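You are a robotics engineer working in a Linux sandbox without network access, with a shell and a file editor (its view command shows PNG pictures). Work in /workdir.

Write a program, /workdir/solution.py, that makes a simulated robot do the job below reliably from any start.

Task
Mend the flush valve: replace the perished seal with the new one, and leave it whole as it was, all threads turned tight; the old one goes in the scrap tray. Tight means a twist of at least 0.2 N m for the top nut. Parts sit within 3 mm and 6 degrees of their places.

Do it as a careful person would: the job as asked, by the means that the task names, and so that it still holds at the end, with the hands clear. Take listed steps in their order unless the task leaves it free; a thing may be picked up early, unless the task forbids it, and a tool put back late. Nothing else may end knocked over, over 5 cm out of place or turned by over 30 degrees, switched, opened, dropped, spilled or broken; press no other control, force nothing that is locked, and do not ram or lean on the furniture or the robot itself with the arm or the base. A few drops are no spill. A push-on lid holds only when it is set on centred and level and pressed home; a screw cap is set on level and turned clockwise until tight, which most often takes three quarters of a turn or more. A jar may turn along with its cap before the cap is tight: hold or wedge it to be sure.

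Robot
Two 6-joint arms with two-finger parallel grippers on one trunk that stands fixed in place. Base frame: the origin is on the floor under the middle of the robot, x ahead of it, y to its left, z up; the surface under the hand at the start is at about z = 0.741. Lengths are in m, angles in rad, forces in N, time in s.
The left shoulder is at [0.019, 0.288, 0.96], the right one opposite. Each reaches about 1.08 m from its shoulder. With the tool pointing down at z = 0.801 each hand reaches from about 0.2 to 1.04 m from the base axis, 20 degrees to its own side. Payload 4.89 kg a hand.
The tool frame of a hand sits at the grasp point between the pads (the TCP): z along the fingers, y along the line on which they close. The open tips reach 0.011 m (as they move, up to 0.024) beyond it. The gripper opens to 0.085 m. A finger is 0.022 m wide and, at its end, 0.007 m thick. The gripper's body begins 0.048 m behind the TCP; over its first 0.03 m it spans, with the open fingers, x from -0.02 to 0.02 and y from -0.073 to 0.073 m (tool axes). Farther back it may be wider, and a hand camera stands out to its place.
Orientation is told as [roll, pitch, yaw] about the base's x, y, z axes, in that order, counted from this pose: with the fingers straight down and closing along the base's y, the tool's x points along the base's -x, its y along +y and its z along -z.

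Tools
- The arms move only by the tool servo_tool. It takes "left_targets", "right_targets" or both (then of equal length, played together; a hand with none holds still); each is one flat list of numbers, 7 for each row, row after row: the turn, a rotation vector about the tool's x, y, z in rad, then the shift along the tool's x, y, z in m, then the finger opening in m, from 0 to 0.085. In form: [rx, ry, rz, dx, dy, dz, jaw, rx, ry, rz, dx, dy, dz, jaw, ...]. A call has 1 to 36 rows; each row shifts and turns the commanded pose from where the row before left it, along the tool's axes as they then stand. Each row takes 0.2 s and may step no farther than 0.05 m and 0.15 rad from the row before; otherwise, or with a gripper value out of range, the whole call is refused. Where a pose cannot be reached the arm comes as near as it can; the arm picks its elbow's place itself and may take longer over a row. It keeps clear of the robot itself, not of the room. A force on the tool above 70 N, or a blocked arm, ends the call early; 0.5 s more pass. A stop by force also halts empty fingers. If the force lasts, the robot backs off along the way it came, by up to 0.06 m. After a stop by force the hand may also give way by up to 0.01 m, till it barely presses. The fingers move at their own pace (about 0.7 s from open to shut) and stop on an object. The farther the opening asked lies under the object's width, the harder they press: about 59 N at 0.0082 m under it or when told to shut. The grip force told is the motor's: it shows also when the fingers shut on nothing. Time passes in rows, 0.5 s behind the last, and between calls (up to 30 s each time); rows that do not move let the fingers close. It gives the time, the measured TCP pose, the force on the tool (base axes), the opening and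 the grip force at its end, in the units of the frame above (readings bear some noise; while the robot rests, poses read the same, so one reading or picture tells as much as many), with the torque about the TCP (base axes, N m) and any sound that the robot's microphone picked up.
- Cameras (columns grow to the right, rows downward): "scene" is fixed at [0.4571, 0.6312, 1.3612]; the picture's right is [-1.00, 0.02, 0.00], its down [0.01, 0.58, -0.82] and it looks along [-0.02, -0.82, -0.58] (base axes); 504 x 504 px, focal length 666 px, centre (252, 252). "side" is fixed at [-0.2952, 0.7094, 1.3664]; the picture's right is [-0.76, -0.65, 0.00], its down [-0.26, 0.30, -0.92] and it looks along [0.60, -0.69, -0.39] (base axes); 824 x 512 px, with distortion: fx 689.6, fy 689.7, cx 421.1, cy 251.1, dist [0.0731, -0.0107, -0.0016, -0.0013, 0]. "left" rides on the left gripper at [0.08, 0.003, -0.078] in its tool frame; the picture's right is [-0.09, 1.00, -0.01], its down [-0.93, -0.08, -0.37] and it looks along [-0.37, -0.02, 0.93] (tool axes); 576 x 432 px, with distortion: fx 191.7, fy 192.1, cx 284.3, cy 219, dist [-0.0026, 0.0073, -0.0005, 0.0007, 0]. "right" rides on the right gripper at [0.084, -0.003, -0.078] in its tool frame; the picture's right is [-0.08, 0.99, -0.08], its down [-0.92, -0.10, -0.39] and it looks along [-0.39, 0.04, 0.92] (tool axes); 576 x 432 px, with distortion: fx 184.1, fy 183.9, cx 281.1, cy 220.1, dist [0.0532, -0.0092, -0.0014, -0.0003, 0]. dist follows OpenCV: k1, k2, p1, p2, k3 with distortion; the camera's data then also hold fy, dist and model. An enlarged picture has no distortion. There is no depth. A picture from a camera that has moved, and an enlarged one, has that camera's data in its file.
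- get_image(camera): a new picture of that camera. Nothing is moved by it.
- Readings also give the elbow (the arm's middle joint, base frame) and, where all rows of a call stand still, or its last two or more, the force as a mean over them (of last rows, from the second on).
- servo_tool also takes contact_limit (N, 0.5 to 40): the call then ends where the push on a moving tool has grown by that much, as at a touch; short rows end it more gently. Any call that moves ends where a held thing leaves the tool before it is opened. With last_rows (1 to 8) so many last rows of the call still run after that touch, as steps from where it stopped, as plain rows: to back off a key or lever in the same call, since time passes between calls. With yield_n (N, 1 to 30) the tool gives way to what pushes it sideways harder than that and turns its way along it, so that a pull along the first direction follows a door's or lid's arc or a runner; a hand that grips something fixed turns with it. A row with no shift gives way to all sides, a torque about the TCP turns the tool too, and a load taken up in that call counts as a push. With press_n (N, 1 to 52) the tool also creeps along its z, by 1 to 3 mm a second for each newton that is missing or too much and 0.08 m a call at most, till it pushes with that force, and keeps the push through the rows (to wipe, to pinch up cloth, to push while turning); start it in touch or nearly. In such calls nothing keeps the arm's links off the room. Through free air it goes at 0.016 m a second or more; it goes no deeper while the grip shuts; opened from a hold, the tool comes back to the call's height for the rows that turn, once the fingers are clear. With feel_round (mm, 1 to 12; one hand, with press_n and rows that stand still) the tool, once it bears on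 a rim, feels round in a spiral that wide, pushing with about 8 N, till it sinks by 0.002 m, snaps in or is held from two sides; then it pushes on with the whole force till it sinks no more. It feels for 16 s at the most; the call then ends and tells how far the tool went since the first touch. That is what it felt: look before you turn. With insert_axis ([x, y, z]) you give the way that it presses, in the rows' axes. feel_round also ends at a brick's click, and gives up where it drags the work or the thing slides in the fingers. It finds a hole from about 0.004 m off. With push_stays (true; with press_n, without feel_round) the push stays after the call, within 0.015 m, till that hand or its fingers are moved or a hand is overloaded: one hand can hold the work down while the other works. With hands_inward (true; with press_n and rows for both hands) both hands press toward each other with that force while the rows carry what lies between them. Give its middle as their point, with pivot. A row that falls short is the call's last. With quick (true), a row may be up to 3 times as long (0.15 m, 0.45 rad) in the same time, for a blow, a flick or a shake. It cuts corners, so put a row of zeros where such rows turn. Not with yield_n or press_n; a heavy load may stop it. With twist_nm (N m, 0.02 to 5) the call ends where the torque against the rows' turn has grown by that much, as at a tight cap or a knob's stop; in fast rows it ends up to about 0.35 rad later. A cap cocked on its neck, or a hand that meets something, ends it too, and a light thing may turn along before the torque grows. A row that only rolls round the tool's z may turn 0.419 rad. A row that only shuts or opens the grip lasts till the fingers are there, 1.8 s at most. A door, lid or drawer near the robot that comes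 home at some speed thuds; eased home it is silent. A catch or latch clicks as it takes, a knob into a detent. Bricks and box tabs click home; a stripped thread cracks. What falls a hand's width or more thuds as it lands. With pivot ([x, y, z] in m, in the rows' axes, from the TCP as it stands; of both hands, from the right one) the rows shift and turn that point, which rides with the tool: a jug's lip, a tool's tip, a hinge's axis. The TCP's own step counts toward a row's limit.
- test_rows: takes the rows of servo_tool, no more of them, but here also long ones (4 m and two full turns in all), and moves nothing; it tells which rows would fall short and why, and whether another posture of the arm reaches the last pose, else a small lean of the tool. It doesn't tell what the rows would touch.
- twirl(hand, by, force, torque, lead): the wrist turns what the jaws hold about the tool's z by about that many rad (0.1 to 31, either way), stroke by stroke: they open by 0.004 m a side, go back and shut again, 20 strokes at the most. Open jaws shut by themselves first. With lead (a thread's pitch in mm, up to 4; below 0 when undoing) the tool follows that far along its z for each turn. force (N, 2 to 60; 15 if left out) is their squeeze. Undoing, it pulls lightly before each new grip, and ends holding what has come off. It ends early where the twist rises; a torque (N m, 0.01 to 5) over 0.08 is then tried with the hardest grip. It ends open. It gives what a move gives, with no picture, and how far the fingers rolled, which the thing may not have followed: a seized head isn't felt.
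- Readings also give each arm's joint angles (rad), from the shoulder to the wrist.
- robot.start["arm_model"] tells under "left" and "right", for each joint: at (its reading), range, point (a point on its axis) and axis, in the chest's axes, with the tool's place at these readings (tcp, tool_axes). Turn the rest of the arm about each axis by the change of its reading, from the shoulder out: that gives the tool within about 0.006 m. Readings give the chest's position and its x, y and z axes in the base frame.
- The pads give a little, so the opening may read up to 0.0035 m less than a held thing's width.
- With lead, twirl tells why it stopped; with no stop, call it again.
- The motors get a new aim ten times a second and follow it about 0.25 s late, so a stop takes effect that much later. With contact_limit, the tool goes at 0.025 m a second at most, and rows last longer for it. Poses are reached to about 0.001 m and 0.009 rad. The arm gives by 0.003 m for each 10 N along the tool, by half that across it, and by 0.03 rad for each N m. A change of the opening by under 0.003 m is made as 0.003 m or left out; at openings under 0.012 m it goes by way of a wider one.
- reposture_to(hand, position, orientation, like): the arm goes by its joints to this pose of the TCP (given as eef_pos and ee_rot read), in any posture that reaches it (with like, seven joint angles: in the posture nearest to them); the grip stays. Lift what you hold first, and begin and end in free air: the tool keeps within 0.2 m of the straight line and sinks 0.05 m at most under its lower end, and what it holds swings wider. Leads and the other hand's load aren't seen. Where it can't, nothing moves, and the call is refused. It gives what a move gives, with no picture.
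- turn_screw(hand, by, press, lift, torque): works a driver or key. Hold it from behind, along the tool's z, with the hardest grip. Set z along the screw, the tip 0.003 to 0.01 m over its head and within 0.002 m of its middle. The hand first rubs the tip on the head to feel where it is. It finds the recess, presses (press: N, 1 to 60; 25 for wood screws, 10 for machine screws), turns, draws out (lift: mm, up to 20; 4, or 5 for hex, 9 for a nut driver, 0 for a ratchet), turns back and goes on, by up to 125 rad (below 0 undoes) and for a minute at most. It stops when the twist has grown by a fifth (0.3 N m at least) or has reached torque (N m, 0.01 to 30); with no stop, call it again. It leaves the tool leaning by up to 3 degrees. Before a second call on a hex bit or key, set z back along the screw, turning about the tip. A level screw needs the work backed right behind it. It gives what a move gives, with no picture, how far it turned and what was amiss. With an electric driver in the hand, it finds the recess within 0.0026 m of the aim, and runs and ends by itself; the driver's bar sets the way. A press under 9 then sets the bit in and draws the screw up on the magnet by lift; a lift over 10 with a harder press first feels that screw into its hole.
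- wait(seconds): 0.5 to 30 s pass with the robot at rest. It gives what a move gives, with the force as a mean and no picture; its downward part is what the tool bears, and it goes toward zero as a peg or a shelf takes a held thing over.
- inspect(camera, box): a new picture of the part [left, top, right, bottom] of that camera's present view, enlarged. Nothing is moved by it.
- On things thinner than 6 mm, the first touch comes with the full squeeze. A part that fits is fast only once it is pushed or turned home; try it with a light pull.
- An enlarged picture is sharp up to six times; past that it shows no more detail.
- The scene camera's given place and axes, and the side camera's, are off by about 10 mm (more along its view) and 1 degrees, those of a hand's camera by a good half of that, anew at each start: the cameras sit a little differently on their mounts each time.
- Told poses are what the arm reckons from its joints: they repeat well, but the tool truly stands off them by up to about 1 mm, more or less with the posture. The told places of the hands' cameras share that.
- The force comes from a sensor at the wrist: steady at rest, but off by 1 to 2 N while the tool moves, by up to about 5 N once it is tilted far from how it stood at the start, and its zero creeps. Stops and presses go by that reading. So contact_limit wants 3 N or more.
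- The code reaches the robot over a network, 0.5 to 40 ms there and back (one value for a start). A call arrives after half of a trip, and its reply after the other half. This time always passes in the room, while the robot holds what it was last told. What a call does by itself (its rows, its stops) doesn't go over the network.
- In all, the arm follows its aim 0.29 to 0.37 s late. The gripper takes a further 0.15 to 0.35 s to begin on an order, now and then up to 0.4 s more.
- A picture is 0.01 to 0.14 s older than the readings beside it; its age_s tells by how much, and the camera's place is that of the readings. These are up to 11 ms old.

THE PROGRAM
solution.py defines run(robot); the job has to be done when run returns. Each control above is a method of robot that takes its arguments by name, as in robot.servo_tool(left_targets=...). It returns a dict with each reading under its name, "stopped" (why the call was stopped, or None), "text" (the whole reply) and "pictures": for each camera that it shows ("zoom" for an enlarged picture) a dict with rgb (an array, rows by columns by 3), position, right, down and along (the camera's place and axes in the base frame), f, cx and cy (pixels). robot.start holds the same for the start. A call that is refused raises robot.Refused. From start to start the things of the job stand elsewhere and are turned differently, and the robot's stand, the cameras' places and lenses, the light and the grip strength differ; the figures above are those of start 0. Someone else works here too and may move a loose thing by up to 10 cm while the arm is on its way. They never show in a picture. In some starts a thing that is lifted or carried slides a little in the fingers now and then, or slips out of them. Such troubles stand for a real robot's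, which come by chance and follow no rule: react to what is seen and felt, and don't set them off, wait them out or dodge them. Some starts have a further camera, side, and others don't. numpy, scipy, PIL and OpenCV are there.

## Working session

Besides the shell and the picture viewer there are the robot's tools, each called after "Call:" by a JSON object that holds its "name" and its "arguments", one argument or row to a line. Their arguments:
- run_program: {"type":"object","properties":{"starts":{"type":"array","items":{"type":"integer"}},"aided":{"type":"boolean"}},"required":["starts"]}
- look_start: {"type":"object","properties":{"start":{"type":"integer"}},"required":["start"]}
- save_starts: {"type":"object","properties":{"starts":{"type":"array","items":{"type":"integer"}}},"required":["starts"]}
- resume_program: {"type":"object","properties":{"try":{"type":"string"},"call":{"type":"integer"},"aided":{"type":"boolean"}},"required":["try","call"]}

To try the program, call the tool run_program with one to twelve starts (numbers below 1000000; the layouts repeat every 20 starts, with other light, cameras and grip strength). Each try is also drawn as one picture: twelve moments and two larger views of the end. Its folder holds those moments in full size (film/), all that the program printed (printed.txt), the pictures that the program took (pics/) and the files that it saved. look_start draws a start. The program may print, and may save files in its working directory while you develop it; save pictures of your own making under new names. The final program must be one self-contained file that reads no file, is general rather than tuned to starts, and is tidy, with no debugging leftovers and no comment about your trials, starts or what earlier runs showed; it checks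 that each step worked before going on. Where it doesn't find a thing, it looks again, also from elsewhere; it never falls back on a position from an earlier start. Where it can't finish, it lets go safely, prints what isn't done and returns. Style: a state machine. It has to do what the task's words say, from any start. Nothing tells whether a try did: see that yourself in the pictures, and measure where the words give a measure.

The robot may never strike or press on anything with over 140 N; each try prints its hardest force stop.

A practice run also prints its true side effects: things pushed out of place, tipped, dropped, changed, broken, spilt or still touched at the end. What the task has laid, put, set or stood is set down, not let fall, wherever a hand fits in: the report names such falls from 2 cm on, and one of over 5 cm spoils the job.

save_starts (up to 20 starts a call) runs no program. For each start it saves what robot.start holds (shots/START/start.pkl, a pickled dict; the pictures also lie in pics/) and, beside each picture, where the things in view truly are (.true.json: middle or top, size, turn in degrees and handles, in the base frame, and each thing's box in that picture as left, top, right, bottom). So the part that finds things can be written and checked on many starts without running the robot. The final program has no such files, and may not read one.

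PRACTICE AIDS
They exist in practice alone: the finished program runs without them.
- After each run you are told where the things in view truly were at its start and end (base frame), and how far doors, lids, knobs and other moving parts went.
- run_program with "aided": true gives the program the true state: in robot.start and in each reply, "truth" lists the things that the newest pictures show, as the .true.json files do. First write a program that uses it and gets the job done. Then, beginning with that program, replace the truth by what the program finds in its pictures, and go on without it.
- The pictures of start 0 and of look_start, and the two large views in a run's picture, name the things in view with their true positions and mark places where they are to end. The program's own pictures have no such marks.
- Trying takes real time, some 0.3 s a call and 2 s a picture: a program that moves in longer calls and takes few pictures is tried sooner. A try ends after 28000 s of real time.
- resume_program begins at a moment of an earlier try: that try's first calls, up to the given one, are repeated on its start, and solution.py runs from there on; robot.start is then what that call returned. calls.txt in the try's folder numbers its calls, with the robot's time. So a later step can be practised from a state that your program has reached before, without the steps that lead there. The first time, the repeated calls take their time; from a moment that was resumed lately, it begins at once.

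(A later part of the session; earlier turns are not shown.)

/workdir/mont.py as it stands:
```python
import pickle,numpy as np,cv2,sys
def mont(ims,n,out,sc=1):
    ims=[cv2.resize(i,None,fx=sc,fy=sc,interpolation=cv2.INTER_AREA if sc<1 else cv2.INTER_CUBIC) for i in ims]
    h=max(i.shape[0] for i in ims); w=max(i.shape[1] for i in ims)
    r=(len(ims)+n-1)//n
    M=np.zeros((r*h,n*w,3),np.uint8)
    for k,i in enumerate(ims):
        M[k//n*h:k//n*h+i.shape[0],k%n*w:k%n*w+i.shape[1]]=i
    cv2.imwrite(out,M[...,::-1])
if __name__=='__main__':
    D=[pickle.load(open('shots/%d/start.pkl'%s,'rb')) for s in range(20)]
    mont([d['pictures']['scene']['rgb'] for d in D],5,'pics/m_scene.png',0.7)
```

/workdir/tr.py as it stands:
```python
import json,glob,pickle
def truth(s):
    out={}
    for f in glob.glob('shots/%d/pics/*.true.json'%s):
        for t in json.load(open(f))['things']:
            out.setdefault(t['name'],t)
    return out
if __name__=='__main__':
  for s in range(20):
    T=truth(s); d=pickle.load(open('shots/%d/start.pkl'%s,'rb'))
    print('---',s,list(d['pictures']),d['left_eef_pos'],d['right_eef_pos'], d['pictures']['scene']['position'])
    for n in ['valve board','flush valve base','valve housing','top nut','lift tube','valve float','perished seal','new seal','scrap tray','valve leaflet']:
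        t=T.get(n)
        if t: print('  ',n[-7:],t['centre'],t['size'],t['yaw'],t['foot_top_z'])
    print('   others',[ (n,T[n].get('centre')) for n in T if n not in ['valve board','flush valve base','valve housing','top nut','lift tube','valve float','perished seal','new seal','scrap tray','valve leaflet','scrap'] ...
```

View /workdir/pics/m_scene.png

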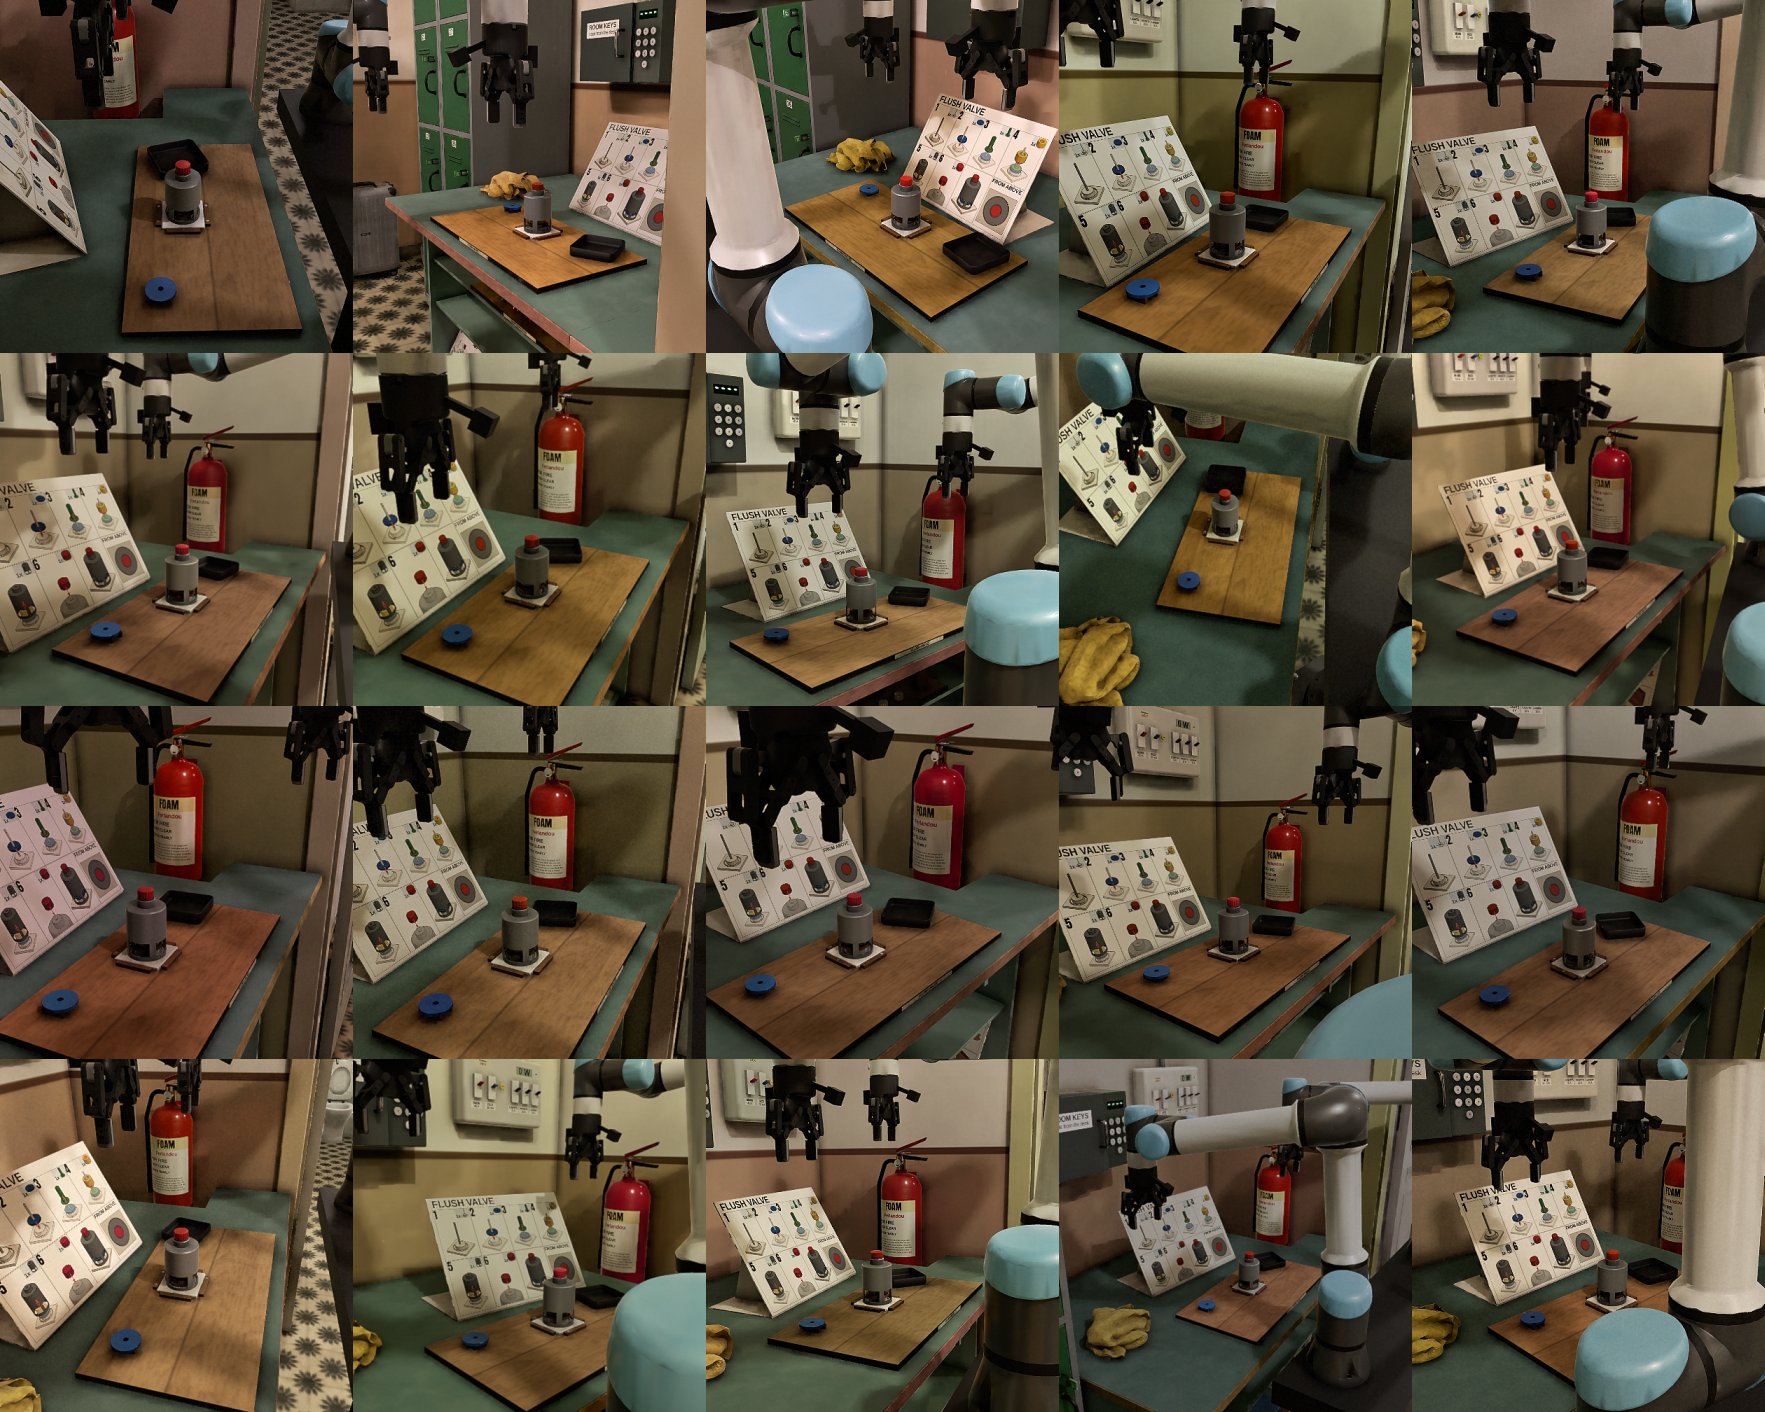

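```bash
cd /workdir; python3 - <<'E'
from tr import *
import numpy as np
for s in range(20):
    T=truth(s); d=pickle.load(open('shots/%d/start.pkl'%s,'rb'))
    h=T['valve housing']; c=np.array(h['centre'][:2]); a=np.radians(h['yaw']+90); R=np.array([[np.cos(a),np.sin(a)],[-np.sin(a),np.cos(a)]])
    rel=lambda n: (np.round(R@(np.array(T[n]['centre'][:2])-c),3).tolist() if n in T else None)
    print(s,h['centre'][:2],h['yaw']+90,h['size'][2],h['foot_top_z'],'nut',T['top nut']['foot_top_z'],(T['top nut']['yaw']-h['yaw'])%360,'seal',rel('new seal'),'tray',rel('scrap tray'),'leaf',rel('valve leaflet'),'board',rel('valve board'),'ext',rel('fire extinguisher'))
E
cat > solution.py <<'E'
import numpy as np
def run(robot):
    for t in robot.start['truth']: print(t)
    robot.inspect(camera='scene',box=[270,130,504,364])
    robot.inspect(camera='scene',box=[290,140,410,260])
    robot.inspect(camera='scene',box=[380,150,500,270])
    robot.inspect(camera='scene',box=[275,200,395,320])
    robot.inspect(camera='scene',box=[235,245,335,345])
    robot.inspect(camera='scene',box=[195,230,275,310])
E
```

```text
0 [0.443, -0.064] 1.0 0.103 [0.761, 0.863] nut [0.865, 0.882] 159.0 seal [0.043, 0.199] tray [0.006, -0.188] leaf [0.333, -0.08] board [-0.038, -0.0] ext [0.178, -0.555]
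1 [0.824, -0.005] 1.0 0.107 [0.762, 0.869] nut [0.869, 0.886] 0.0 seal [0.046, 0.208] tray [0.038, -0.196] leaf None board None ext None
2 [0.53, 0.014] 3.0 0.11 [0.758, 0.868] nut [0.868, 0.886] 83.0 seal [0.042, 0.208] tray [0.027, -0.206] leaf [0.24, -0.003] board [-0.039, 0.0] ext None
3 [0.511, 0.058] -3.0 0.109 [0.765, 0.874] nut [0.875, 0.893] 231.0 seal [0.045, 0.206] tray [0.024, -0.211] leaf [0.238, -0.001] board [-0.04, -0.0] ext None
4 [0.494, -0.009] 9.0 0.109 [0.751, 0.861] nut [0.863, 0.881] 224.0 seal [0.048, 0.21] tray [0.015, -0.202] leaf [0.286, -0.003] board [-0.04, -0.001] ext None
5 [0.466, -0.089] -7.0 0.102 [0.751, 0.854] nut [0.854, 0.871] 0.0 seal [0.047, 0.197] tray [0.014, -0.211] leaf [0.253, 0.089] board [-0.036, 0.001] ext [0.18, -0.558]
6 [0.567, -0.042] -14.0 0.104 [0.766, 0.87] nut [0.872, 0.889] 171.0 seal [0.042, 0.201] tray [0.025, -0.196] leaf [0.242, 0.075] board [-0.037, 0.0] ext [0.179, -0.554]
7 [0.632, 0.003] -7.0 0.109 [0.754, 0.863] nut [0.863, 0.881] 0.0 seal [0.042, 0.212] tray [0.035, -0.213] leaf None board [-0.04, 0.0] ext None
8 [0.425, -0.084] -2.0 0.102 [0.764, 0.866] nut [0.866, 0.883] 0.0 seal [0.045, 0.197] tray [0.037, -0.198] leaf [0.317, -0.122] board [-0.037, -0.0] ext [0.181, -0.556]
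9 [0.522, -0.121] -9.0 0.109 [0.764, 0.873] nut [0.873, 0.891] 0.0 seal [0.047, 0.204] tray [0.023, -0.227] leaf [0.255, -0.103] board [-0.04, 0.001] ext [0.174, -0.558]
10 [0.749, -0.007] 30.0 0.103 [0.754, 0.858] nut [0.859, 0.876] 131.0 seal [0.04, 0.194] tray [0.017, -0.199] leaf None board [-0.037, -0.0] ext None
11 [0.481, -0.076] -6.0 0.108 [0.765, 0.872] nut [0.875, 0.892] 268.0 seal [0.047, 0.205] tray [0.02, -0.214] leaf None board [-0.039, -0.0] ext None
12 [0.849, 0.028] -8.0 0.103 [0.752, 0.855] nut [0.856, 0.873] 87.0 seal [0.038, 0.198] tray None leaf None board None ext None
13 [0.708, -0.006] 15.0 0.106 [0.754, 0.859] nut [0.861, 0.878] 134.0 seal [0.042, 0.202] tray [0.007, -0.201] leaf [0.265, 0.084] board [-0.038, 0.001] ext None
14 [0.558, -0.006] -11.0 0.101 [0.764, 0.866] nut [0.867, 0.883] 257.0 seal [0.039, 0.19] tray [0.024, -0.189] leaf None board None ext None
15 [0.488, -0.012] -2.0 0.108 [0.765, 0.873] nut [0.875, 0.893] 197.0 seal [0.048, 0.208] tray [0.045, -0.22] leaf [0.277, 0.028] board [-0.039, 0.001] ext [0.177, -0.556]
16 [0.491, -0.012] -4.0 0.102 [0.758, 0.86] nut [0.86, 0.877] 0.0 seal [0.04, 0.195] tray [0.026, -0.191] leaf [0.253, -0.082] board [-0.037, 0.0] ext [0.179, -0.552]
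17 [0.476, -0.022] -2.0 0.106 [0.762, 0.868] nut [0.868, 0.886] 135.0 seal [0.047, 0.206] tray [0.023, -0.196] leaf [0.295, -0.046] board [-0.038, -0.0] ext None
18 [0.501, 0.132] 4.0 0.103 [0.767, 0.87] nut [0.871, 0.888] 131.0 seal [0.039, 0.192] tray [0.032, -0.201] leaf None board [-0.037, -0.0] ext None
19 [0.482, -0.06] -3.0 0.11 [0.753, 0.863] nut [0.863, 0.881] 0.0 seal [0.047, 0.209] tray [0.04, -0.204] leaf [0.307, 0.001] board [-0.04, -0.0] ext [0.18, -0.555]
```

Call:
{"name": "run_program", "arguments": {
  "starts": [2],
  "aided": true
}}

```text
start 2: the program ran to its end; ended at 0 s after 6 calls; force stops 0; side effects: none; picture: runs/002_start2/film.png
truly, at the start (base frame, m): new seal middle [0.561, 0.224, 0.765], turned -101.0 degrees; lift tube middle [0.53, 0.014, 0.812], turned -87.0 degrees; valve float middle [0.53, 0.014, 0.797], turned -87.0 degrees; valve housing middle [0.53, 0.014, 0.813], turned -87.0 degrees; top nut middle [0.53, 0.014, 0.877], turned -4.0 degrees; perished seal middle [0.53, 0.014, 0.775], turned -87.0 degrees; scrap top [0.568, -0.19, 0.754], turned 175.0 degrees; valve leaflet middle [0.77, 0.024, 0.87], turned -92.0 degrees; flush valve base middle [0.53, 0.014, 0.814], turned -87.0 degrees; scrap tray middle [0.568, -0.19, 0.762], turned 175.0 degrees; yellow t-shirt middle [0.689, 0.457, 0.765], its own corners (two of the hem, then the upper outer ends) [[0.626, 0.472, 0.739], [0.658, 0.386, 0.739], [0.69, 0.36, 0.738], [0.641, 0.537, 0.738]], the middle of its top edge [0.79, 0.441, 0.739], 20% lying open; valve board middle [0.491, 0.012, 0.75], turned -87.0 degrees
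truly, at the end (base frame, m): new seal middle [0.561, 0.224, 0.765], turned -101.0 degrees; lift tube middle [0.53, 0.014, 0.812], turned -87.0 degrees; valve float middle [0.53, 0.014, 0.797], turned -87.0 degrees; valve housing middle [0.53, 0.014, 0.813], turned -87.0 degrees; top nut middle [0.53, 0.014, 0.877], turned -4.0 degrees; perished seal middle [0.53, 0.014, 0.775], turned -87.0 degrees; scrap top [0.568, -0.19, 0.754], turned 175.0 degrees; valve leaflet middle [0.77, 0.024, 0.87], turned -92.0 degrees; flush valve base middle [0.53, 0.014, 0.814], turned -87.0 degrees; scrap tray middle [0.568, -0.19, 0.762], turned 175.0 degrees; yellow t-shirt middle [0.689, 0.457, 0.765], its own corners (two of the hem, then the upper outer ends) [[0.626, 0.472, 0.739], [0.658, 0.386, 0.739], [0.69, 0.36, 0.738], [0.641, 0.537, 0.738]], the middle of its top edge [0.79, 0.441, 0.739], 20% lying open; valve board middle [0.491, 0.012, 0.75], turned -87.0 degrees
{'name': 'new seal', 'centre': [0.561, 0.224, 0.765], 'size': [0.056, 0.056, 0.006], 'yaw': -101.0, 'tilt': 0, 'foot_top_z': [0.762, 0.768]}
{'name': 'lift tube', 'centre': [0.53, 0.014, 0.812], 'size': [0.044, 0.044, 0.068], 'yaw': -87.0, 'tilt': 0, 'foot_top_z': [0.778, 0.846]}
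{'name': 'valve float', 'centre': [0.53, 0.014, 0.797], 'size': [0.05, 0.05, 0.03], 'yaw': -87.0, 'tilt': 0, 'foot_top_z': [0.782, 0.812]}
{'name': 'valve housing', 'centre': [0.53, 0.014, 0.813], 'size': [0.074, 0.074, 0.11], 'yaw': -87.0, 'tilt': 0, 'foot_top_z': [0.758, 0.868]}
{'name': 'top nut', 'centre': [0.53, 0.014, 0.877], 'size': [0.03, 0.03, 0.018], 'yaw': -4.0, 'tilt': 0, 'foot_top_z': [0.868, 0.886]}
{'name': 'perished seal', 'centre': [0.53, 0.014, 0.775], 'size': [0.056, 0.056, 0.006], 'yaw': -87.0, 'tilt': 0, 'foot_top_z': [0.772, 0.778]}
{'name': 'scrap', 'top': [0.568, -0.19, 0.754], 'size': [0.107, 0.107], 'yaw': 175.0}
{'name': 'valve leaflet', 'centre': [0.77, 0.024, 0.87], 'size': [0.42, 0.193, 0.265], 'yaw': -92.0, 'tilt': 0, 'foot_top_z': [0.737, 1.003]}
{'name': 'flush valve base', 'centre': [0.53, 0.014, 0.814], 'size': [0.09, 0.09, 0.128], 'yaw': -87.0, 'tilt': 0, 'foot_top_z': [0.75, 0.878]}
{'name': 'scrap tray', 'centre': [0.568, -0.19, 0.762], 'size': [0.113, 0.113, 0.024], 'yaw': 175.0, 'tilt': 0, 'foot_top_z': [0.75, 0.774]}
{'name': 'yellow t-shirt', 'centre': [0.689, 0.457, 0.765], 'corners': [[0.679, 0.345, 0.748], [0.808, 0.414, 0.745], [0.689, 0.556, 0.775], [0.595, 0.53, 0.75]], 'top_z': 0.81, 'own_corners': [[0.626, 0.472, 0.739], [0.658, 0.386, 0.739], [0.69, 0.36, 0.738], [0.641, 0.537, 0.738]], 'lies_open': 0.2, 'neck': [0.79, 0.441, 0.739]}
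{'name': 'valve board', 'centre': [0.491, 0.012, 0.75], 'size': [0.579, 0.3, 0.025], 'yaw': -87.0, 'tilt': 0, 'foot_top_z': [0.737, 0.762]}
```

```bash
cd /workdir; ls -R runs/002_start2; cat runs/002_start2/calls.txt; cat runs/002_start2/pics/001*.json; python3 - <<'E'
from mont import *
import glob
fs=sorted(glob.glob('runs/002_start2/pics/*zoom*.png'))
ims=[cv2.imread(f)[...,::-1] for f in fs]; print([i.shape for i in ims])
mont(ims,3,'pics/a.png')
E
```

```text
runs/002_start2:
calls.txt
film
film.png
pics
printed.txt
solution.py

runs/002_start2/film:
00_0s.png
01_0s.png
02_0s.png
03_0s.png
04_0s.png
05_0s.png
06_0s.png
07_0s.png
08_0s.png
09_0s.png
10_0s.png
11_0s.png

runs/002_start2/pics:
000_left.json
000_left.png
000_right.json
000_right.png
000_scene.json
000_scene.png
000_side.json
000_side.png
001_zoom.json
001_zoom.png
002_zoom.json
002_zoom.png
003_zoom.json
003_zoom.png
004_zoom.json
004_zoom.png
005_zoom.json
005_zoom.png
006_zoom.json
006_zoom.png
1 0.1 s inspect
2 0.1 s inspect
3 0.1 s inspect
4 0.1 s inspect
5 0.1 s inspect
6 0.1 s inspect
{"position": [-0.1424, -0.832, 1.3824], "right": [0.8119, -0.5837, 0.0], "down": [-0.2382, -0.3313, -0.9129], "along": [0.5329, 0.7413, -0.4081], "f": 1491.2, "cx": -38.8, "cy": 262.8, "age_s": 0.051}[(504, 504, 3), (504, 504, 3), (504, 504, 3), (504, 504, 3), (504, 504, 3), (504, 504, 3)]
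```

View /workdir/pics/a.png

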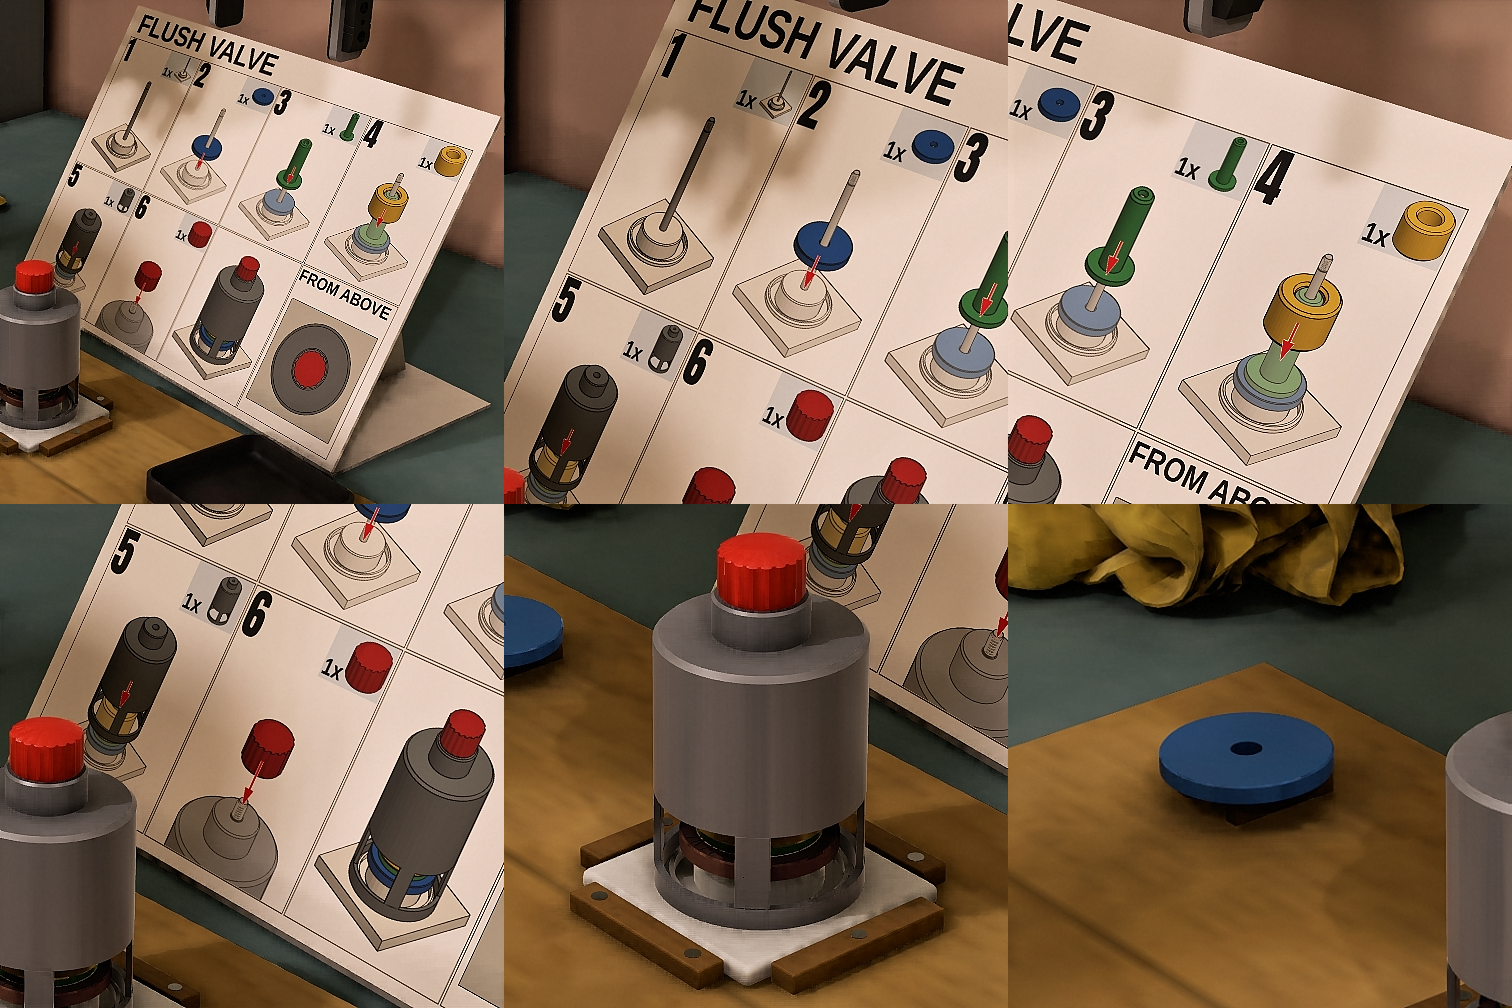

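```bash
cd /workdir; mkdir -p dev; cat > dev/lib0.py <<'E'
import numpy as np, json, pickle
from scipy.spatial.transform import Rotation as Rot
R0=np.diag([-1.,1.,-1.])
def ori(yaw=0.,lean=0.):
    return Rot.from_euler('xyz',[0,-lean,yaw]).as_matrix()@R0
class Rig:
    def __init__(s,robot):
        s.robot=robot; s.last=dict(robot.start); s.n=0; s.T={}; s.f=open('log.txt','w'); s.up(robot.start)
        s.jaw={h:min(0.085,s.last[h+'_finger_gap']) for h in('left','right')}
    def up(s,r):
        for t in r.get('truth',[]) or []: s.T[t['name']]=t
    def log(s,*a):
        print(*a,file=s.f); s.f.flush()
    def call(s,name,h=None,**k):
        r=getattr(s.robot,name)(**k); s.n+=1; s.up(r)
        s.last.update({a:b for a,b in r.items() if a not in('pictures',)})
        extra=[l for l in r['text'].split('\n') if not l.startswith(('left_','right_','chest','clock'))]
        if h and h+'_eef_pos' in r:
            s.log(s.n,name,h[0],'t',r['clock'],'p',r[h+'_eef_pos'],'r',r[h+'_ee_rot'],'F',r[h+'_wrist_force'],'M',r[h+'_wrist_torque'],'gap',r[h+'_finger_gap'],r[h+'_finger_force'],'|',r['stopped'],extra,list(r.get('pictures',{})))
        else: s.log(s.n,name,extra, [a for a in r if a not in('text','truth')][:4])
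        return r
    def pose(s,h):
        return np.array(s.last[h+'_eef_pos']),Rot.from_euler('xyz',s.last[h+'_ee_rot']).as_matrix()@R0
    def rows(s,h,way,step=0.04,turn=0.14):
        p,R=s.pose(h); out=[]
        for q,Q in way:
            Q=R if Q is None else Q; q=np.array(q,float)
            w=Rot.from_matrix(R.T@Q).as_rotvec()
            n=max(1,int(np.ceil(max(np.linalg.norm(q-p)/step,np.linalg.norm(w)/turn))))
            dR=Rot.from_rotvec(w/n).as_matrix()
            for i in range(n):
                out.append([*(w/n),*(R.T@(q-p)/n),s.jaw[h]]); R=R@dR
            p=q
        return out
    def play(s,h,rows,**k):
        for i in range(0,len(rows),36):
            r=s.call('servo_tool',h,**{h+'_targets':[float(x) for row in rows[i:i+36] for x in row]},**k)
            if r['stopped']: break
        return r
    def go(s,h,p,R=None,step=0.04,still=0,**k):
        return s.play(h,s.rows(h,[(p,R)],step)+[[0]*6+[s.jaw[h]]]*still,**k)
    def rel(s,h,d,**k): return s.go(h,s.pose(h)[0]+np.array(d),**k)
    def grip(s,h,w,n=1,**k):
        s.jaw[h]=w; return s.play(h,[[0]*6+[w]]*n,**k)
    def pic(s,c):
        r=s.call('get_image',camera=c); return r['pictures'][c]
    def zoom(s,c,box):
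        r=s.call('inspect',camera=c,box=[int(b) for b in box]); return r['pictures']['zoom']
    def tell(s,*names):
        s.pic('scene')
        for n in names: 
            t=s.T[n]; s.log('   ',n,t['centre'],t['yaw'],t['tilt'],t['foot_top_z'])
E
cat dev/lib0.py - > solution.py <<'E'
def run(robot):
    g=Rig(robot); h='left'
    nut=g.T['top nut']; c=np.array(nut['centre']); top=nut['foot_top_z'][1]
    R=ori(-0.5)
    g.go(h,[c[0],c[1],top+0.1],R); g.pic(h)
    g.grip(h,0.085,3)
    g.go(h,[c[0],c[1],top+0.1],R)
    g.go(h,[c[0],c[1],top+0.1],R)
    g.zoom(h,[200,180,344,288])
    g.zoom(h,[200,180,300,280])
    g.grip(h,0.0); g.pic(h); g.grip(h,0.045); 
    g.go(h,[c[0],c[1],top+0.01],R,step=0.02); g.pic(h)
    g.go(h,[c[0],c[1],top+0.009],R,step=0.02)
    g.zoom('scene',[225,200,345,320])
    for i in range(3):
        r=g.call('twirl',h,hand=h,by=-3.0,force=30,lead=-1.0)
        g.tell('top nut','valve housing','flush valve base')
    g.zoom('scene',[225,200,345,320])
E
```

```text
(no output)
```

Call:
{"name": "run_program", "arguments": {
  "starts": [2],
  "aided": true
}}

```text
start 2: the program ran to its end; ended at 84 s after 21 calls; force stops 0; side effects: the hand isn't clear of fv nut; picture: runs/003_start2/film.png
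truly, at the start (base frame, m): new seal middle [0.561, 0.224, 0.765], turned -101.0 degrees; lift tube middle [0.53, 0.014, 0.812], turned -87.0 degrees; valve float middle [0.53, 0.014, 0.797], turned -87.0 degrees; valve housing middle [0.53, 0.014, 0.813], turned -87.0 degrees; top nut middle [0.53, 0.014, 0.877], turned -4.0 degrees; perished seal middle [0.53, 0.014, 0.775], turned -87.0 degrees; scrap top [0.568, -0.19, 0.754], turned 175.0 degrees; valve leaflet middle [0.77, 0.024, 0.87], turned -92.0 degrees; flush valve base middle [0.53, 0.014, 0.814], turned -87.0 degrees; scrap tray middle [0.568, -0.19, 0.762], turned 175.0 degrees; yellow t-shirt middle [0.689, 0.457, 0.765], its own corners (two of the hem, then the upper outer ends) [[0.626, 0.472, 0.739], [0.658, 0.386, 0.739], [0.69, 0.36, 0.738], [0.641, 0.537, 0.738]], the middle of its top edge [0.79, 0.441, 0.739], 20% lying open; valve board middle [0.491, 0.012, 0.75], turned -87.0 degrees
truly, at the end (base frame, m): new seal middle [0.561, 0.224, 0.765], turned -101.0 degrees; lift tube middle [0.531, 0.014, 0.812], turned -87.0 degrees; valve float middle [0.53, 0.014, 0.797], turned -87.0 degrees; valve housing middle [0.53, 0.014, 0.813], turned -87.0 degrees; top nut middle [0.531, 0.014, 0.879], turned 150.0 degrees; perished seal middle [0.531, 0.014, 0.775], turned -87.0 degrees; scrap top [0.568, -0.19, 0.754], turned 175.0 degrees; flush valve base middle [0.531, 0.014, 0.814], turned -87.0 degrees; valve board middle [0.491, 0.012, 0.75], turned -87.0 degrees; valve leaflet middle [0.77, 0.024, 0.87], turned -92.0 degrees; scrap tray middle [0.568, -0.19, 0.762], turned 175.0 degrees
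```

```bash
cd /workdir; d=$(ls -d runs/* | tail -1); echo $d; ls $d $d/pics; cat $d/log.txt
```

```text
runs/003_start2
runs/003_start2:
calls.txt
film
film.png
log.txt
pics
printed.txt
solution.py

runs/003_start2/pics:
000_left.json
000_left.png
000_right.json
000_right.png
000_scene.json
000_scene.png
000_side.json
000_side.png
002_left.json
002_left.png
006_zoom.json
006_zoom.png
007_zoom.json
007_zoom.png
010_left.json
010_left.png
013_left.json
013_left.png
015_zoom.json
015_zoom.png
018_scene.json
018_scene.png
021_scene.json
021_scene.png
024_scene.json
024_scene.png
025_zoom.json
025_zoom.png
1 servo_tool l t 2.0 p [0.5295, 0.014, 0.985] r [0.003, -0.002, -0.501] F [0.2, -0.5, 0.3] M [0.06, 0.05, 0.01] gap 0.0851 0.0 | None ["left joints allow a turn about the tool's z of: [2.967, -2.967]"] []
2 get_image ['taken'] ['stopped', 'taken', 'pictures']
3 servo_tool l t 3.2 p [0.5303, 0.0144, 0.986] r [-0.002, -0.003, -0.499] F [-0.3, 0.2, 0.0] M [-0.03, -0.02, 0.0] gap 0.0851 0.1 | None ["left joints allow a turn about the tool's z of: [2.967, -2.967]"] []
4 servo_tool l t 4.0 p [0.5298, 0.0133, 0.9861] r [0.0, 0.005, -0.499] F [0.6, -0.7, 0.3] M [0.1, 0.1, -0.01] gap 0.0851 0.1 | None ["left joints allow a turn about the tool's z of: [2.967, -2.967]"] []
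5 servo_tool l t 4.8 p [0.5299, 0.0146, 0.9856] r [-0.002, -0.003, -0.499] F [0.2, 0.0, 0.0] M [0.0, 0.05, 0.0] gap 0.0851 0.1 | None ["left joints allow a turn about the tool's z of: [2.967, -2.967]"] []
6 inspect ['4.01 times; it has an f, cx and cy of its own'] ['stopped', '4.01 times; it has an f, cx and cy of its own', 'pictures']
7 inspect ['4.37 times; it has an f, cx and cy of its own'] ['stopped', '4.37 times; it has an f, cx and cy of its own', 'pictures']
8 servo_tool l t 6.4 p [0.5299, 0.0146, 0.9857] r [-0.002, -0.003, -0.499] F [0.6, 0.0, 0.2] M [0.01, 0.1, 0.0] gap 0.0 68.8 | None ["left joints allow a turn about the tool's z of: [2.967, -2.967]"] []
9 get_image ['taken'] ['stopped', 'taken', 'pictures']
10 servo_tool l t 7.8 p [0.5299, 0.0146, 0.9857] r [-0.002, -0.003, -0.499] F [0.4, -0.2, 0.3] M [0.02, 0.08, 0.01] gap 0.0445 0.1 | None ["left joints allow a turn about the tool's z of: [2.967, -2.967]"] []
11 servo_tool l t 9.4 p [0.5303, 0.0142, 0.8958] r [-0.002, -0.002, -0.499] F [0.6, -0.1, -0.3] M [0.02, 0.09, 0.01] gap 0.0445 0.0 | None ["left joints allow a turn about the tool's z of: [2.967, -2.967]"] []
12 get_image ['taken'] ['stopped', 'taken', 'pictures']
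13 servo_tool l t 10.2 p [0.5304, 0.0141, 0.8951] r [0.009, 0.004, -0.499] F [0.1, 0.0, 0.3] M [0.0, 0.02, 0.02] gap 0.0445 0.0 | None ["left joints allow a turn about the tool's z of: [2.967, -2.967]"] []
14 inspect ['4.20 times; it has an f, cx and cy of its own'] ['stopped', '4.20 times; it has an f, cx and cy of its own', 'pictures']
15 twirl l t 33.0 p [0.5307, 0.0142, 0.896] r [0.016, -0.002, 0.403] F [0.2, -0.3, 0.7] M [0.05, 0.03, 0.0] gap 0.0445 0.0 | None ['fingers rolled: -3.002', 'strokes: 3'] []
16 get_image ['taken'] ['stopped', 'taken', 'pictures']
    top nut [0.53, 0.014, 0.878] 167.0 0 [0.869, 0.887]
    valve housing [0.53, 0.015, 0.813] -87.0 0 [0.758, 0.868]
    flush valve base [0.53, 0.014, 0.814] -87.0 0 [0.75, 0.878]
17 twirl l t 53.3 p [0.5308, 0.0137, 0.8974] r [0.021, -0.009, 1.314] F [0.0, 0.0, 0.3] M [0.02, 0.01, 0.0] gap 0.0445 0.0 | None ['fingers rolled: -3.002', 'strokes: 3'] []
18 get_image ['taken'] ['stopped', 'taken', 'pictures']
    top nut [0.53, 0.014, 0.878] -21.0 0 [0.869, 0.887]
    valve housing [0.53, 0.014, 0.813] -87.0 0 [0.758, 0.868]
    flush valve base [0.53, 0.014, 0.814] -87.0 0 [0.75, 0.878]
19 twirl l t 83.5 p [0.5313, 0.0131, 0.899] r [0.035, 0.003, 1.178] F [0.3, -0.6, 0.4] M [0.08, 0.06, 0.0] gap 0.0445 0.0 | None ['fingers rolled: -3.002', 'strokes: 3'] []
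20 get_image ['taken'] ['stopped', 'taken', 'pictures']
    top nut [0.531, 0.014, 0.879] 150.0 0 [0.87, 0.888]
    valve housing [0.53, 0.014, 0.813] -87.0 0 [0.758, 0.868]
    flush valve base [0.531, 0.014, 0.814] -87.0 0 [0.75, 0.878]
21 inspect ['4.20 times; it has an f, cx and cy of its own'] ['stopped', '4.20 times; it has an f, cx and cy of its own', 'pictures']
```

```bash
cd /workdir; cat > show.py <<'E'
import sys,glob,cv2
from mont import mont
# usage: show.py run cols scale pattern...
run=sorted(glob.glob('runs/%s*'%sys.argv[1]))[-1]
fs=[]
for p in sys.argv[4:]:
    fs+=sorted(glob.glob(run+'/pics/%s*.png'%p)) or sorted(glob.glob(run+'/%s*.png'%p))+sorted(glob.glob(run+'/%s*.jpg'%p))
ims=[]
for f in fs:
    i=cv2.imread(f); cv2.putText(i,f.split('/')[-1][:-4],(5,20),0,0.7,(0,255,255),2); ims.append(i[...,::-1])
mont(ims,int(sys.argv[2]),'pics/a.png',float(sys.argv[3]))
E
python3 show.py 003 3 0.9 002 006 007 010 013 025; cat runs/003*/pics/00[267]*.json
```

```text
{"position": [0.457, 0.0456, 1.0638], "right": [0.5281, 0.8486, -0.0323], "down": [0.7849, -0.4733, 0.3999], "along": [0.3241, -0.2366, -0.916], "f": 225.4, "cx": 282.7, "cy": 218.6, "fy": 225.7, "dist": [0.0326, -0.0184, 0.0025, -0.0006, 0], "model": "radial", "age_s": 0.054}{"position": [0.4576, 0.0463, 1.0643], "right": [0.5275, 0.8488, -0.0364], "down": [0.7858, -0.4711, 0.4007], "along": [0.3229, -0.24, -0.9155], "f": 904.6, "cx": 330.3, "cy": 156.5, "age_s": 0.057}{"position": [0.4576, 0.0463, 1.0644], "right": [0.5275, 0.8488, -0.0364], "down": [0.7858, -0.4711, 0.4007], "along": [0.323, -0.24, -0.9155], "f": 985.3, "cx": 430.0, "cy": 168.4, "age_s": 0.043}
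```

View /workdir/pics/a.png

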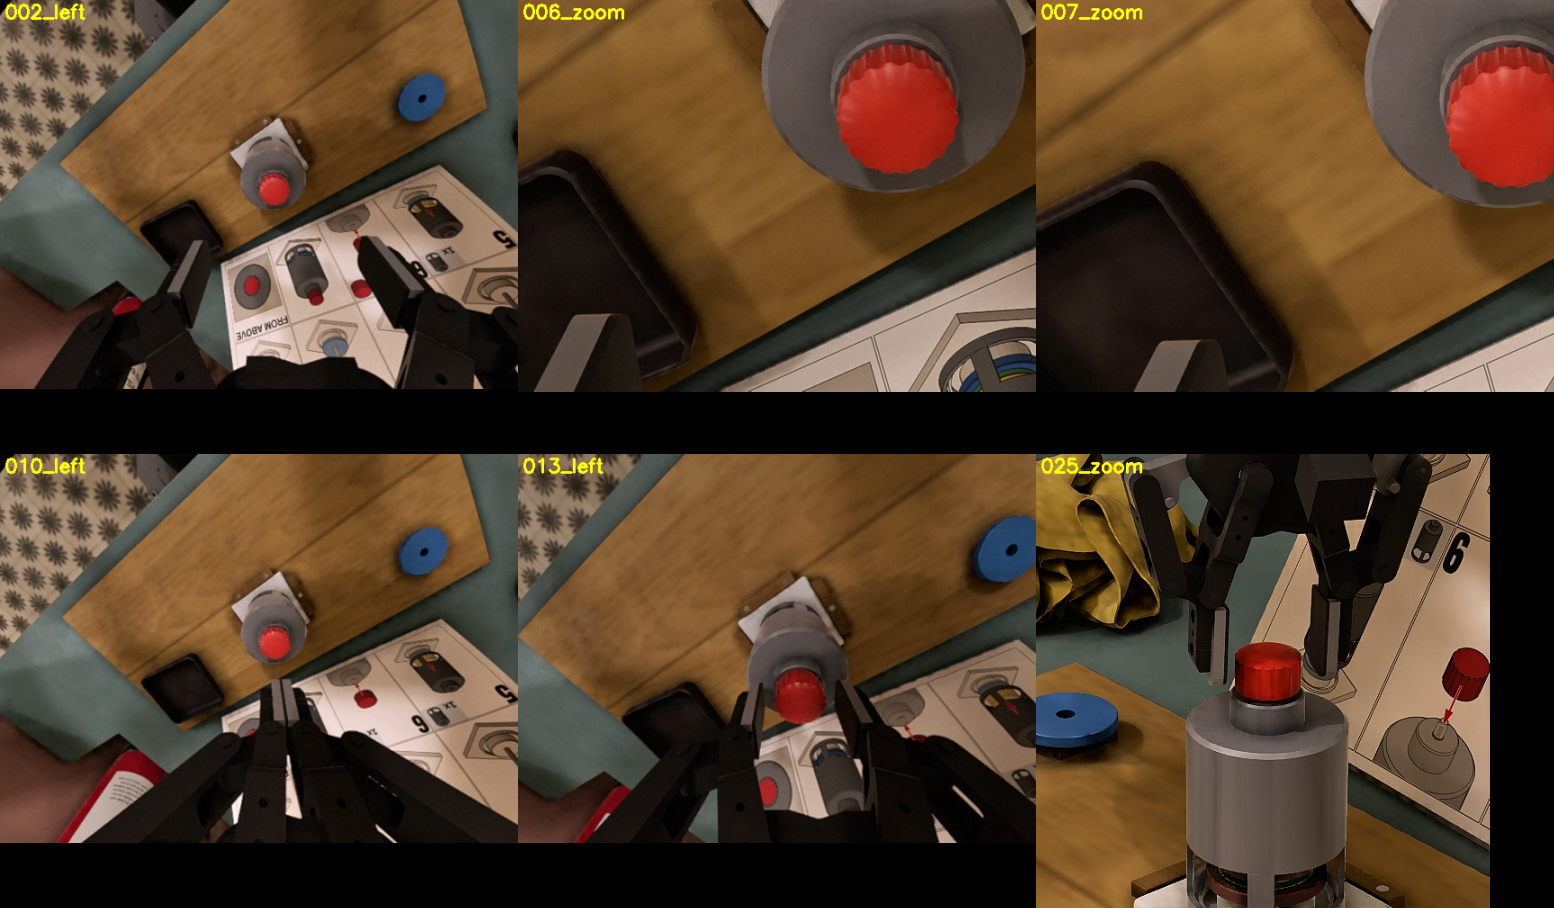

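```bash
cd /workdir; sed -i "s/extra=\[l for l in r\['text'\].split('\\\\n') if not l.startswith(('left_','right_','chest','clock'))\]/extra=[l for l in r['text'].split('\\\\n') if not l.startswith(('left','right','chest','clock','taken'))]/; s/,extra,list(r.get('pictures',{})))/,*extra)/; s/        else: s.log(s.n,name,extra.*/        elif name not in('get_image','inspect'): s.log(s.n,name,extra)/" dev/lib0.py; cat dev/lib0.py - > solution.py <<'E'
def run(robot):
    g=Rig(robot); h='left'
    nut=g.T['top nut']; c=np.array(nut['centre']); top=nut['foot_top_z'][1]
    R=ori(-0.5)
    g.jaw[h]=0.045
    g.go(h,[c[0],c[1],top+0.1],R,still=2)
    print(g.last['text'])
    for i in range(8):
        g.play(h,[[0,0,0,0.01*(-1)**i,0,0,0.045]]+[[0]*6+[0.045]]*2)
    for i in range(6):
        g.play(h,[[0,0,0,0.0002*(-1)**i,0,0,0.045]]+[[0]*6+[0.045]]*2)
    for i in range(4):
        g.play(h,[[0,0,0,0,0,0.002,0.045]])
    g.call('wait',h,seconds=0.5)
    g.call('wait',h,seconds=2)
    g.play(h,[[0,0,0.4,0,0,0,0.045]]*7)
    print(g.last['text'])
    yaw=g.last['left_ee_rot'][2]
    z=top+0.009
    for k in range(5):
        g.go(h,[c[0],c[1],z],ori(yaw),step=0.02)
        g.grip(h,0.024)
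        g.play(h,[[0,0,-0.4,0,0,0,0.024]]*14)
        g.tell('top nut')
        g.rel(h,[0,0,0.004],contact_limit=5)
        g.tell('top nut','flush valve base')
        if not g.last['stopped'] and g.T['top nut']['foot_top_z'][0]>0.876: break
        g.grip(h,0.045)
        g.play(h,[[0,0,0.4,0,0,0,0.045]]*14)
        z+=0.0012
E
```

```text
(no output)
```

Call:
{"name": "run_program", "arguments": {
  "starts": [2],
  "aided": true
}}

```text
start 2: the program ran to its end; ended at 86 s after 62 calls; force stops 0; side effects: the hand isn't clear of fv nut; picture: runs/004_start2/film.png
truly, at the start (base frame, m): new seal middle [0.561, 0.224, 0.765], turned -101.0 degrees; lift tube middle [0.53, 0.014, 0.812], turned -87.0 degrees; valve float middle [0.53, 0.014, 0.797], turned -87.0 degrees; valve housing middle [0.53, 0.014, 0.813], turned -87.0 degrees; top nut middle [0.53, 0.014, 0.877], turned -4.0 degrees; perished seal middle [0.53, 0.014, 0.775], turned -87.0 degrees; scrap top [0.568, -0.19, 0.754], turned 175.0 degrees; valve leaflet middle [0.77, 0.024, 0.87], turned -92.0 degrees; flush valve base middle [0.53, 0.014, 0.814], turned -87.0 degrees; scrap tray middle [0.568, -0.19, 0.762], turned 175.0 degrees; yellow t-shirt middle [0.689, 0.457, 0.765], its own corners (two of the hem, then the upper outer ends) [[0.626, 0.472, 0.739], [0.658, 0.386, 0.739], [0.69, 0.36, 0.738], [0.641, 0.537, 0.738]], the middle of its top edge [0.79, 0.441, 0.739], 20% lying open; valve board middle [0.491, 0.012, 0.75], turned -87.0 degrees
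truly, at the end (base frame, m): new seal middle [0.561, 0.224, 0.765], turned -101.0 degrees; lift tube middle [0.53, 0.014, 0.812], turned -87.0 degrees; valve float middle [0.53, 0.014, 0.797], turned -87.0 degrees; valve housing middle [0.53, 0.014, 0.813], turned -87.0 degrees; top nut middle [0.53, 0.014, 0.883], turned 162.0 degrees; perished seal middle [0.53, 0.014, 0.775], turned -87.0 degrees; scrap top [0.568, -0.19, 0.754], turned 175.0 degrees; flush valve base middle [0.53, 0.014, 0.814], turned -87.0 degrees; valve board middle [0.491, 0.012, 0.75], turned -87.0 degrees; valve leaflet middle [0.77, 0.024, 0.87], turned -92.0 degrees; scrap tray middle [0.568, -0.19, 0.762], turned 175.0 degrees
clock: 2.4
left_eef_pos: [0.5298, 0.014, 0.9857]
left_ee_rot: [0.002, 0.002, -0.499]
left_wrist_force: [0.3, 0.1, -0.5]
left_mean force: [0.19, -0.55, -0.39]
left_wrist_torque: [-0.01, 0.05, -0.01]
left_finger_gap: 0.0451
left_finger_force: 0.1
left_joint angles: [0.496, 0.332, 0.0, 1.588, 1.918, 1.573, -0.003]
left_elbow: [0.178, 0.348, 1.362]
right_eef_pos: [0.5021, -0.2485, 1.1407]
right_ee_rot: [0.001, 0.0, 0.0]
right_wrist_force: [0.3, -0.2, -0.2]
right_mean force: [0.37, -0.07, -0.16]
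right_wrist_torque: [0.03, 0.04, 0.01]
right_finger_gap: 0.0851
right_finger_force: 0.0
right_joint angles: [0.082, -0.089, 0.0, 1.662, 1.573, 1.569, 0.082]
right_elbow: [0.022, -0.4161, 1.383]
left joints allow a turn about the tool's z of: [2.967, -2.967]
chest position: [-0.0001, -0.0001, 0.96]
chest axes: [[1.0, 0.0, 0.0], [0.0, 1.0, 0.0], [0.0, 0.0, 1.0]]
clock: 27.7
left_eef_pos: [0.5301, 0.014, 0.9773]
left_ee_rot: [-0.002, 0.0, 2.978]
left_wrist_force: [0.2, 0.0, 0.2]
left_wrist_torque: [0.0, 0.02, -0.01]
left_finger_gap: 0.0451
left_finger_force: 0.1
left_joint angles: [0.496, 0.339, 0.0, 1.602, 1.941, 1.573, -2.81]
left_elbow: [0.181, 0.3468, 1.361]
right_eef_pos: [0.5021, -0.2483, 1.1407]
right_ee_rot: [0.001, 0.0, 0.0]
right_wrist_force: [-0.3, 0.2, -0.1]
right_wrist_torque: [-0.03, -0.03, 0.0]
right_finger_gap: 0.0851
right_finger_force: 0.1
right_joint angles: [0.082, -0.089, 0.0, 1.66, 1.573, 1.569, 0.082]
right_elbow: [0.022, -0.4161, 1.383]
left joints allow a turn about the tool's z of: [0.175, -5.76]
chest position: [-0.0001, -0.0, 0.96]
chest axes: [[1.0, 0.0, 0.0], [0.0, 1.0, 0.0], [0.0, 0.0, 1.0]]
```

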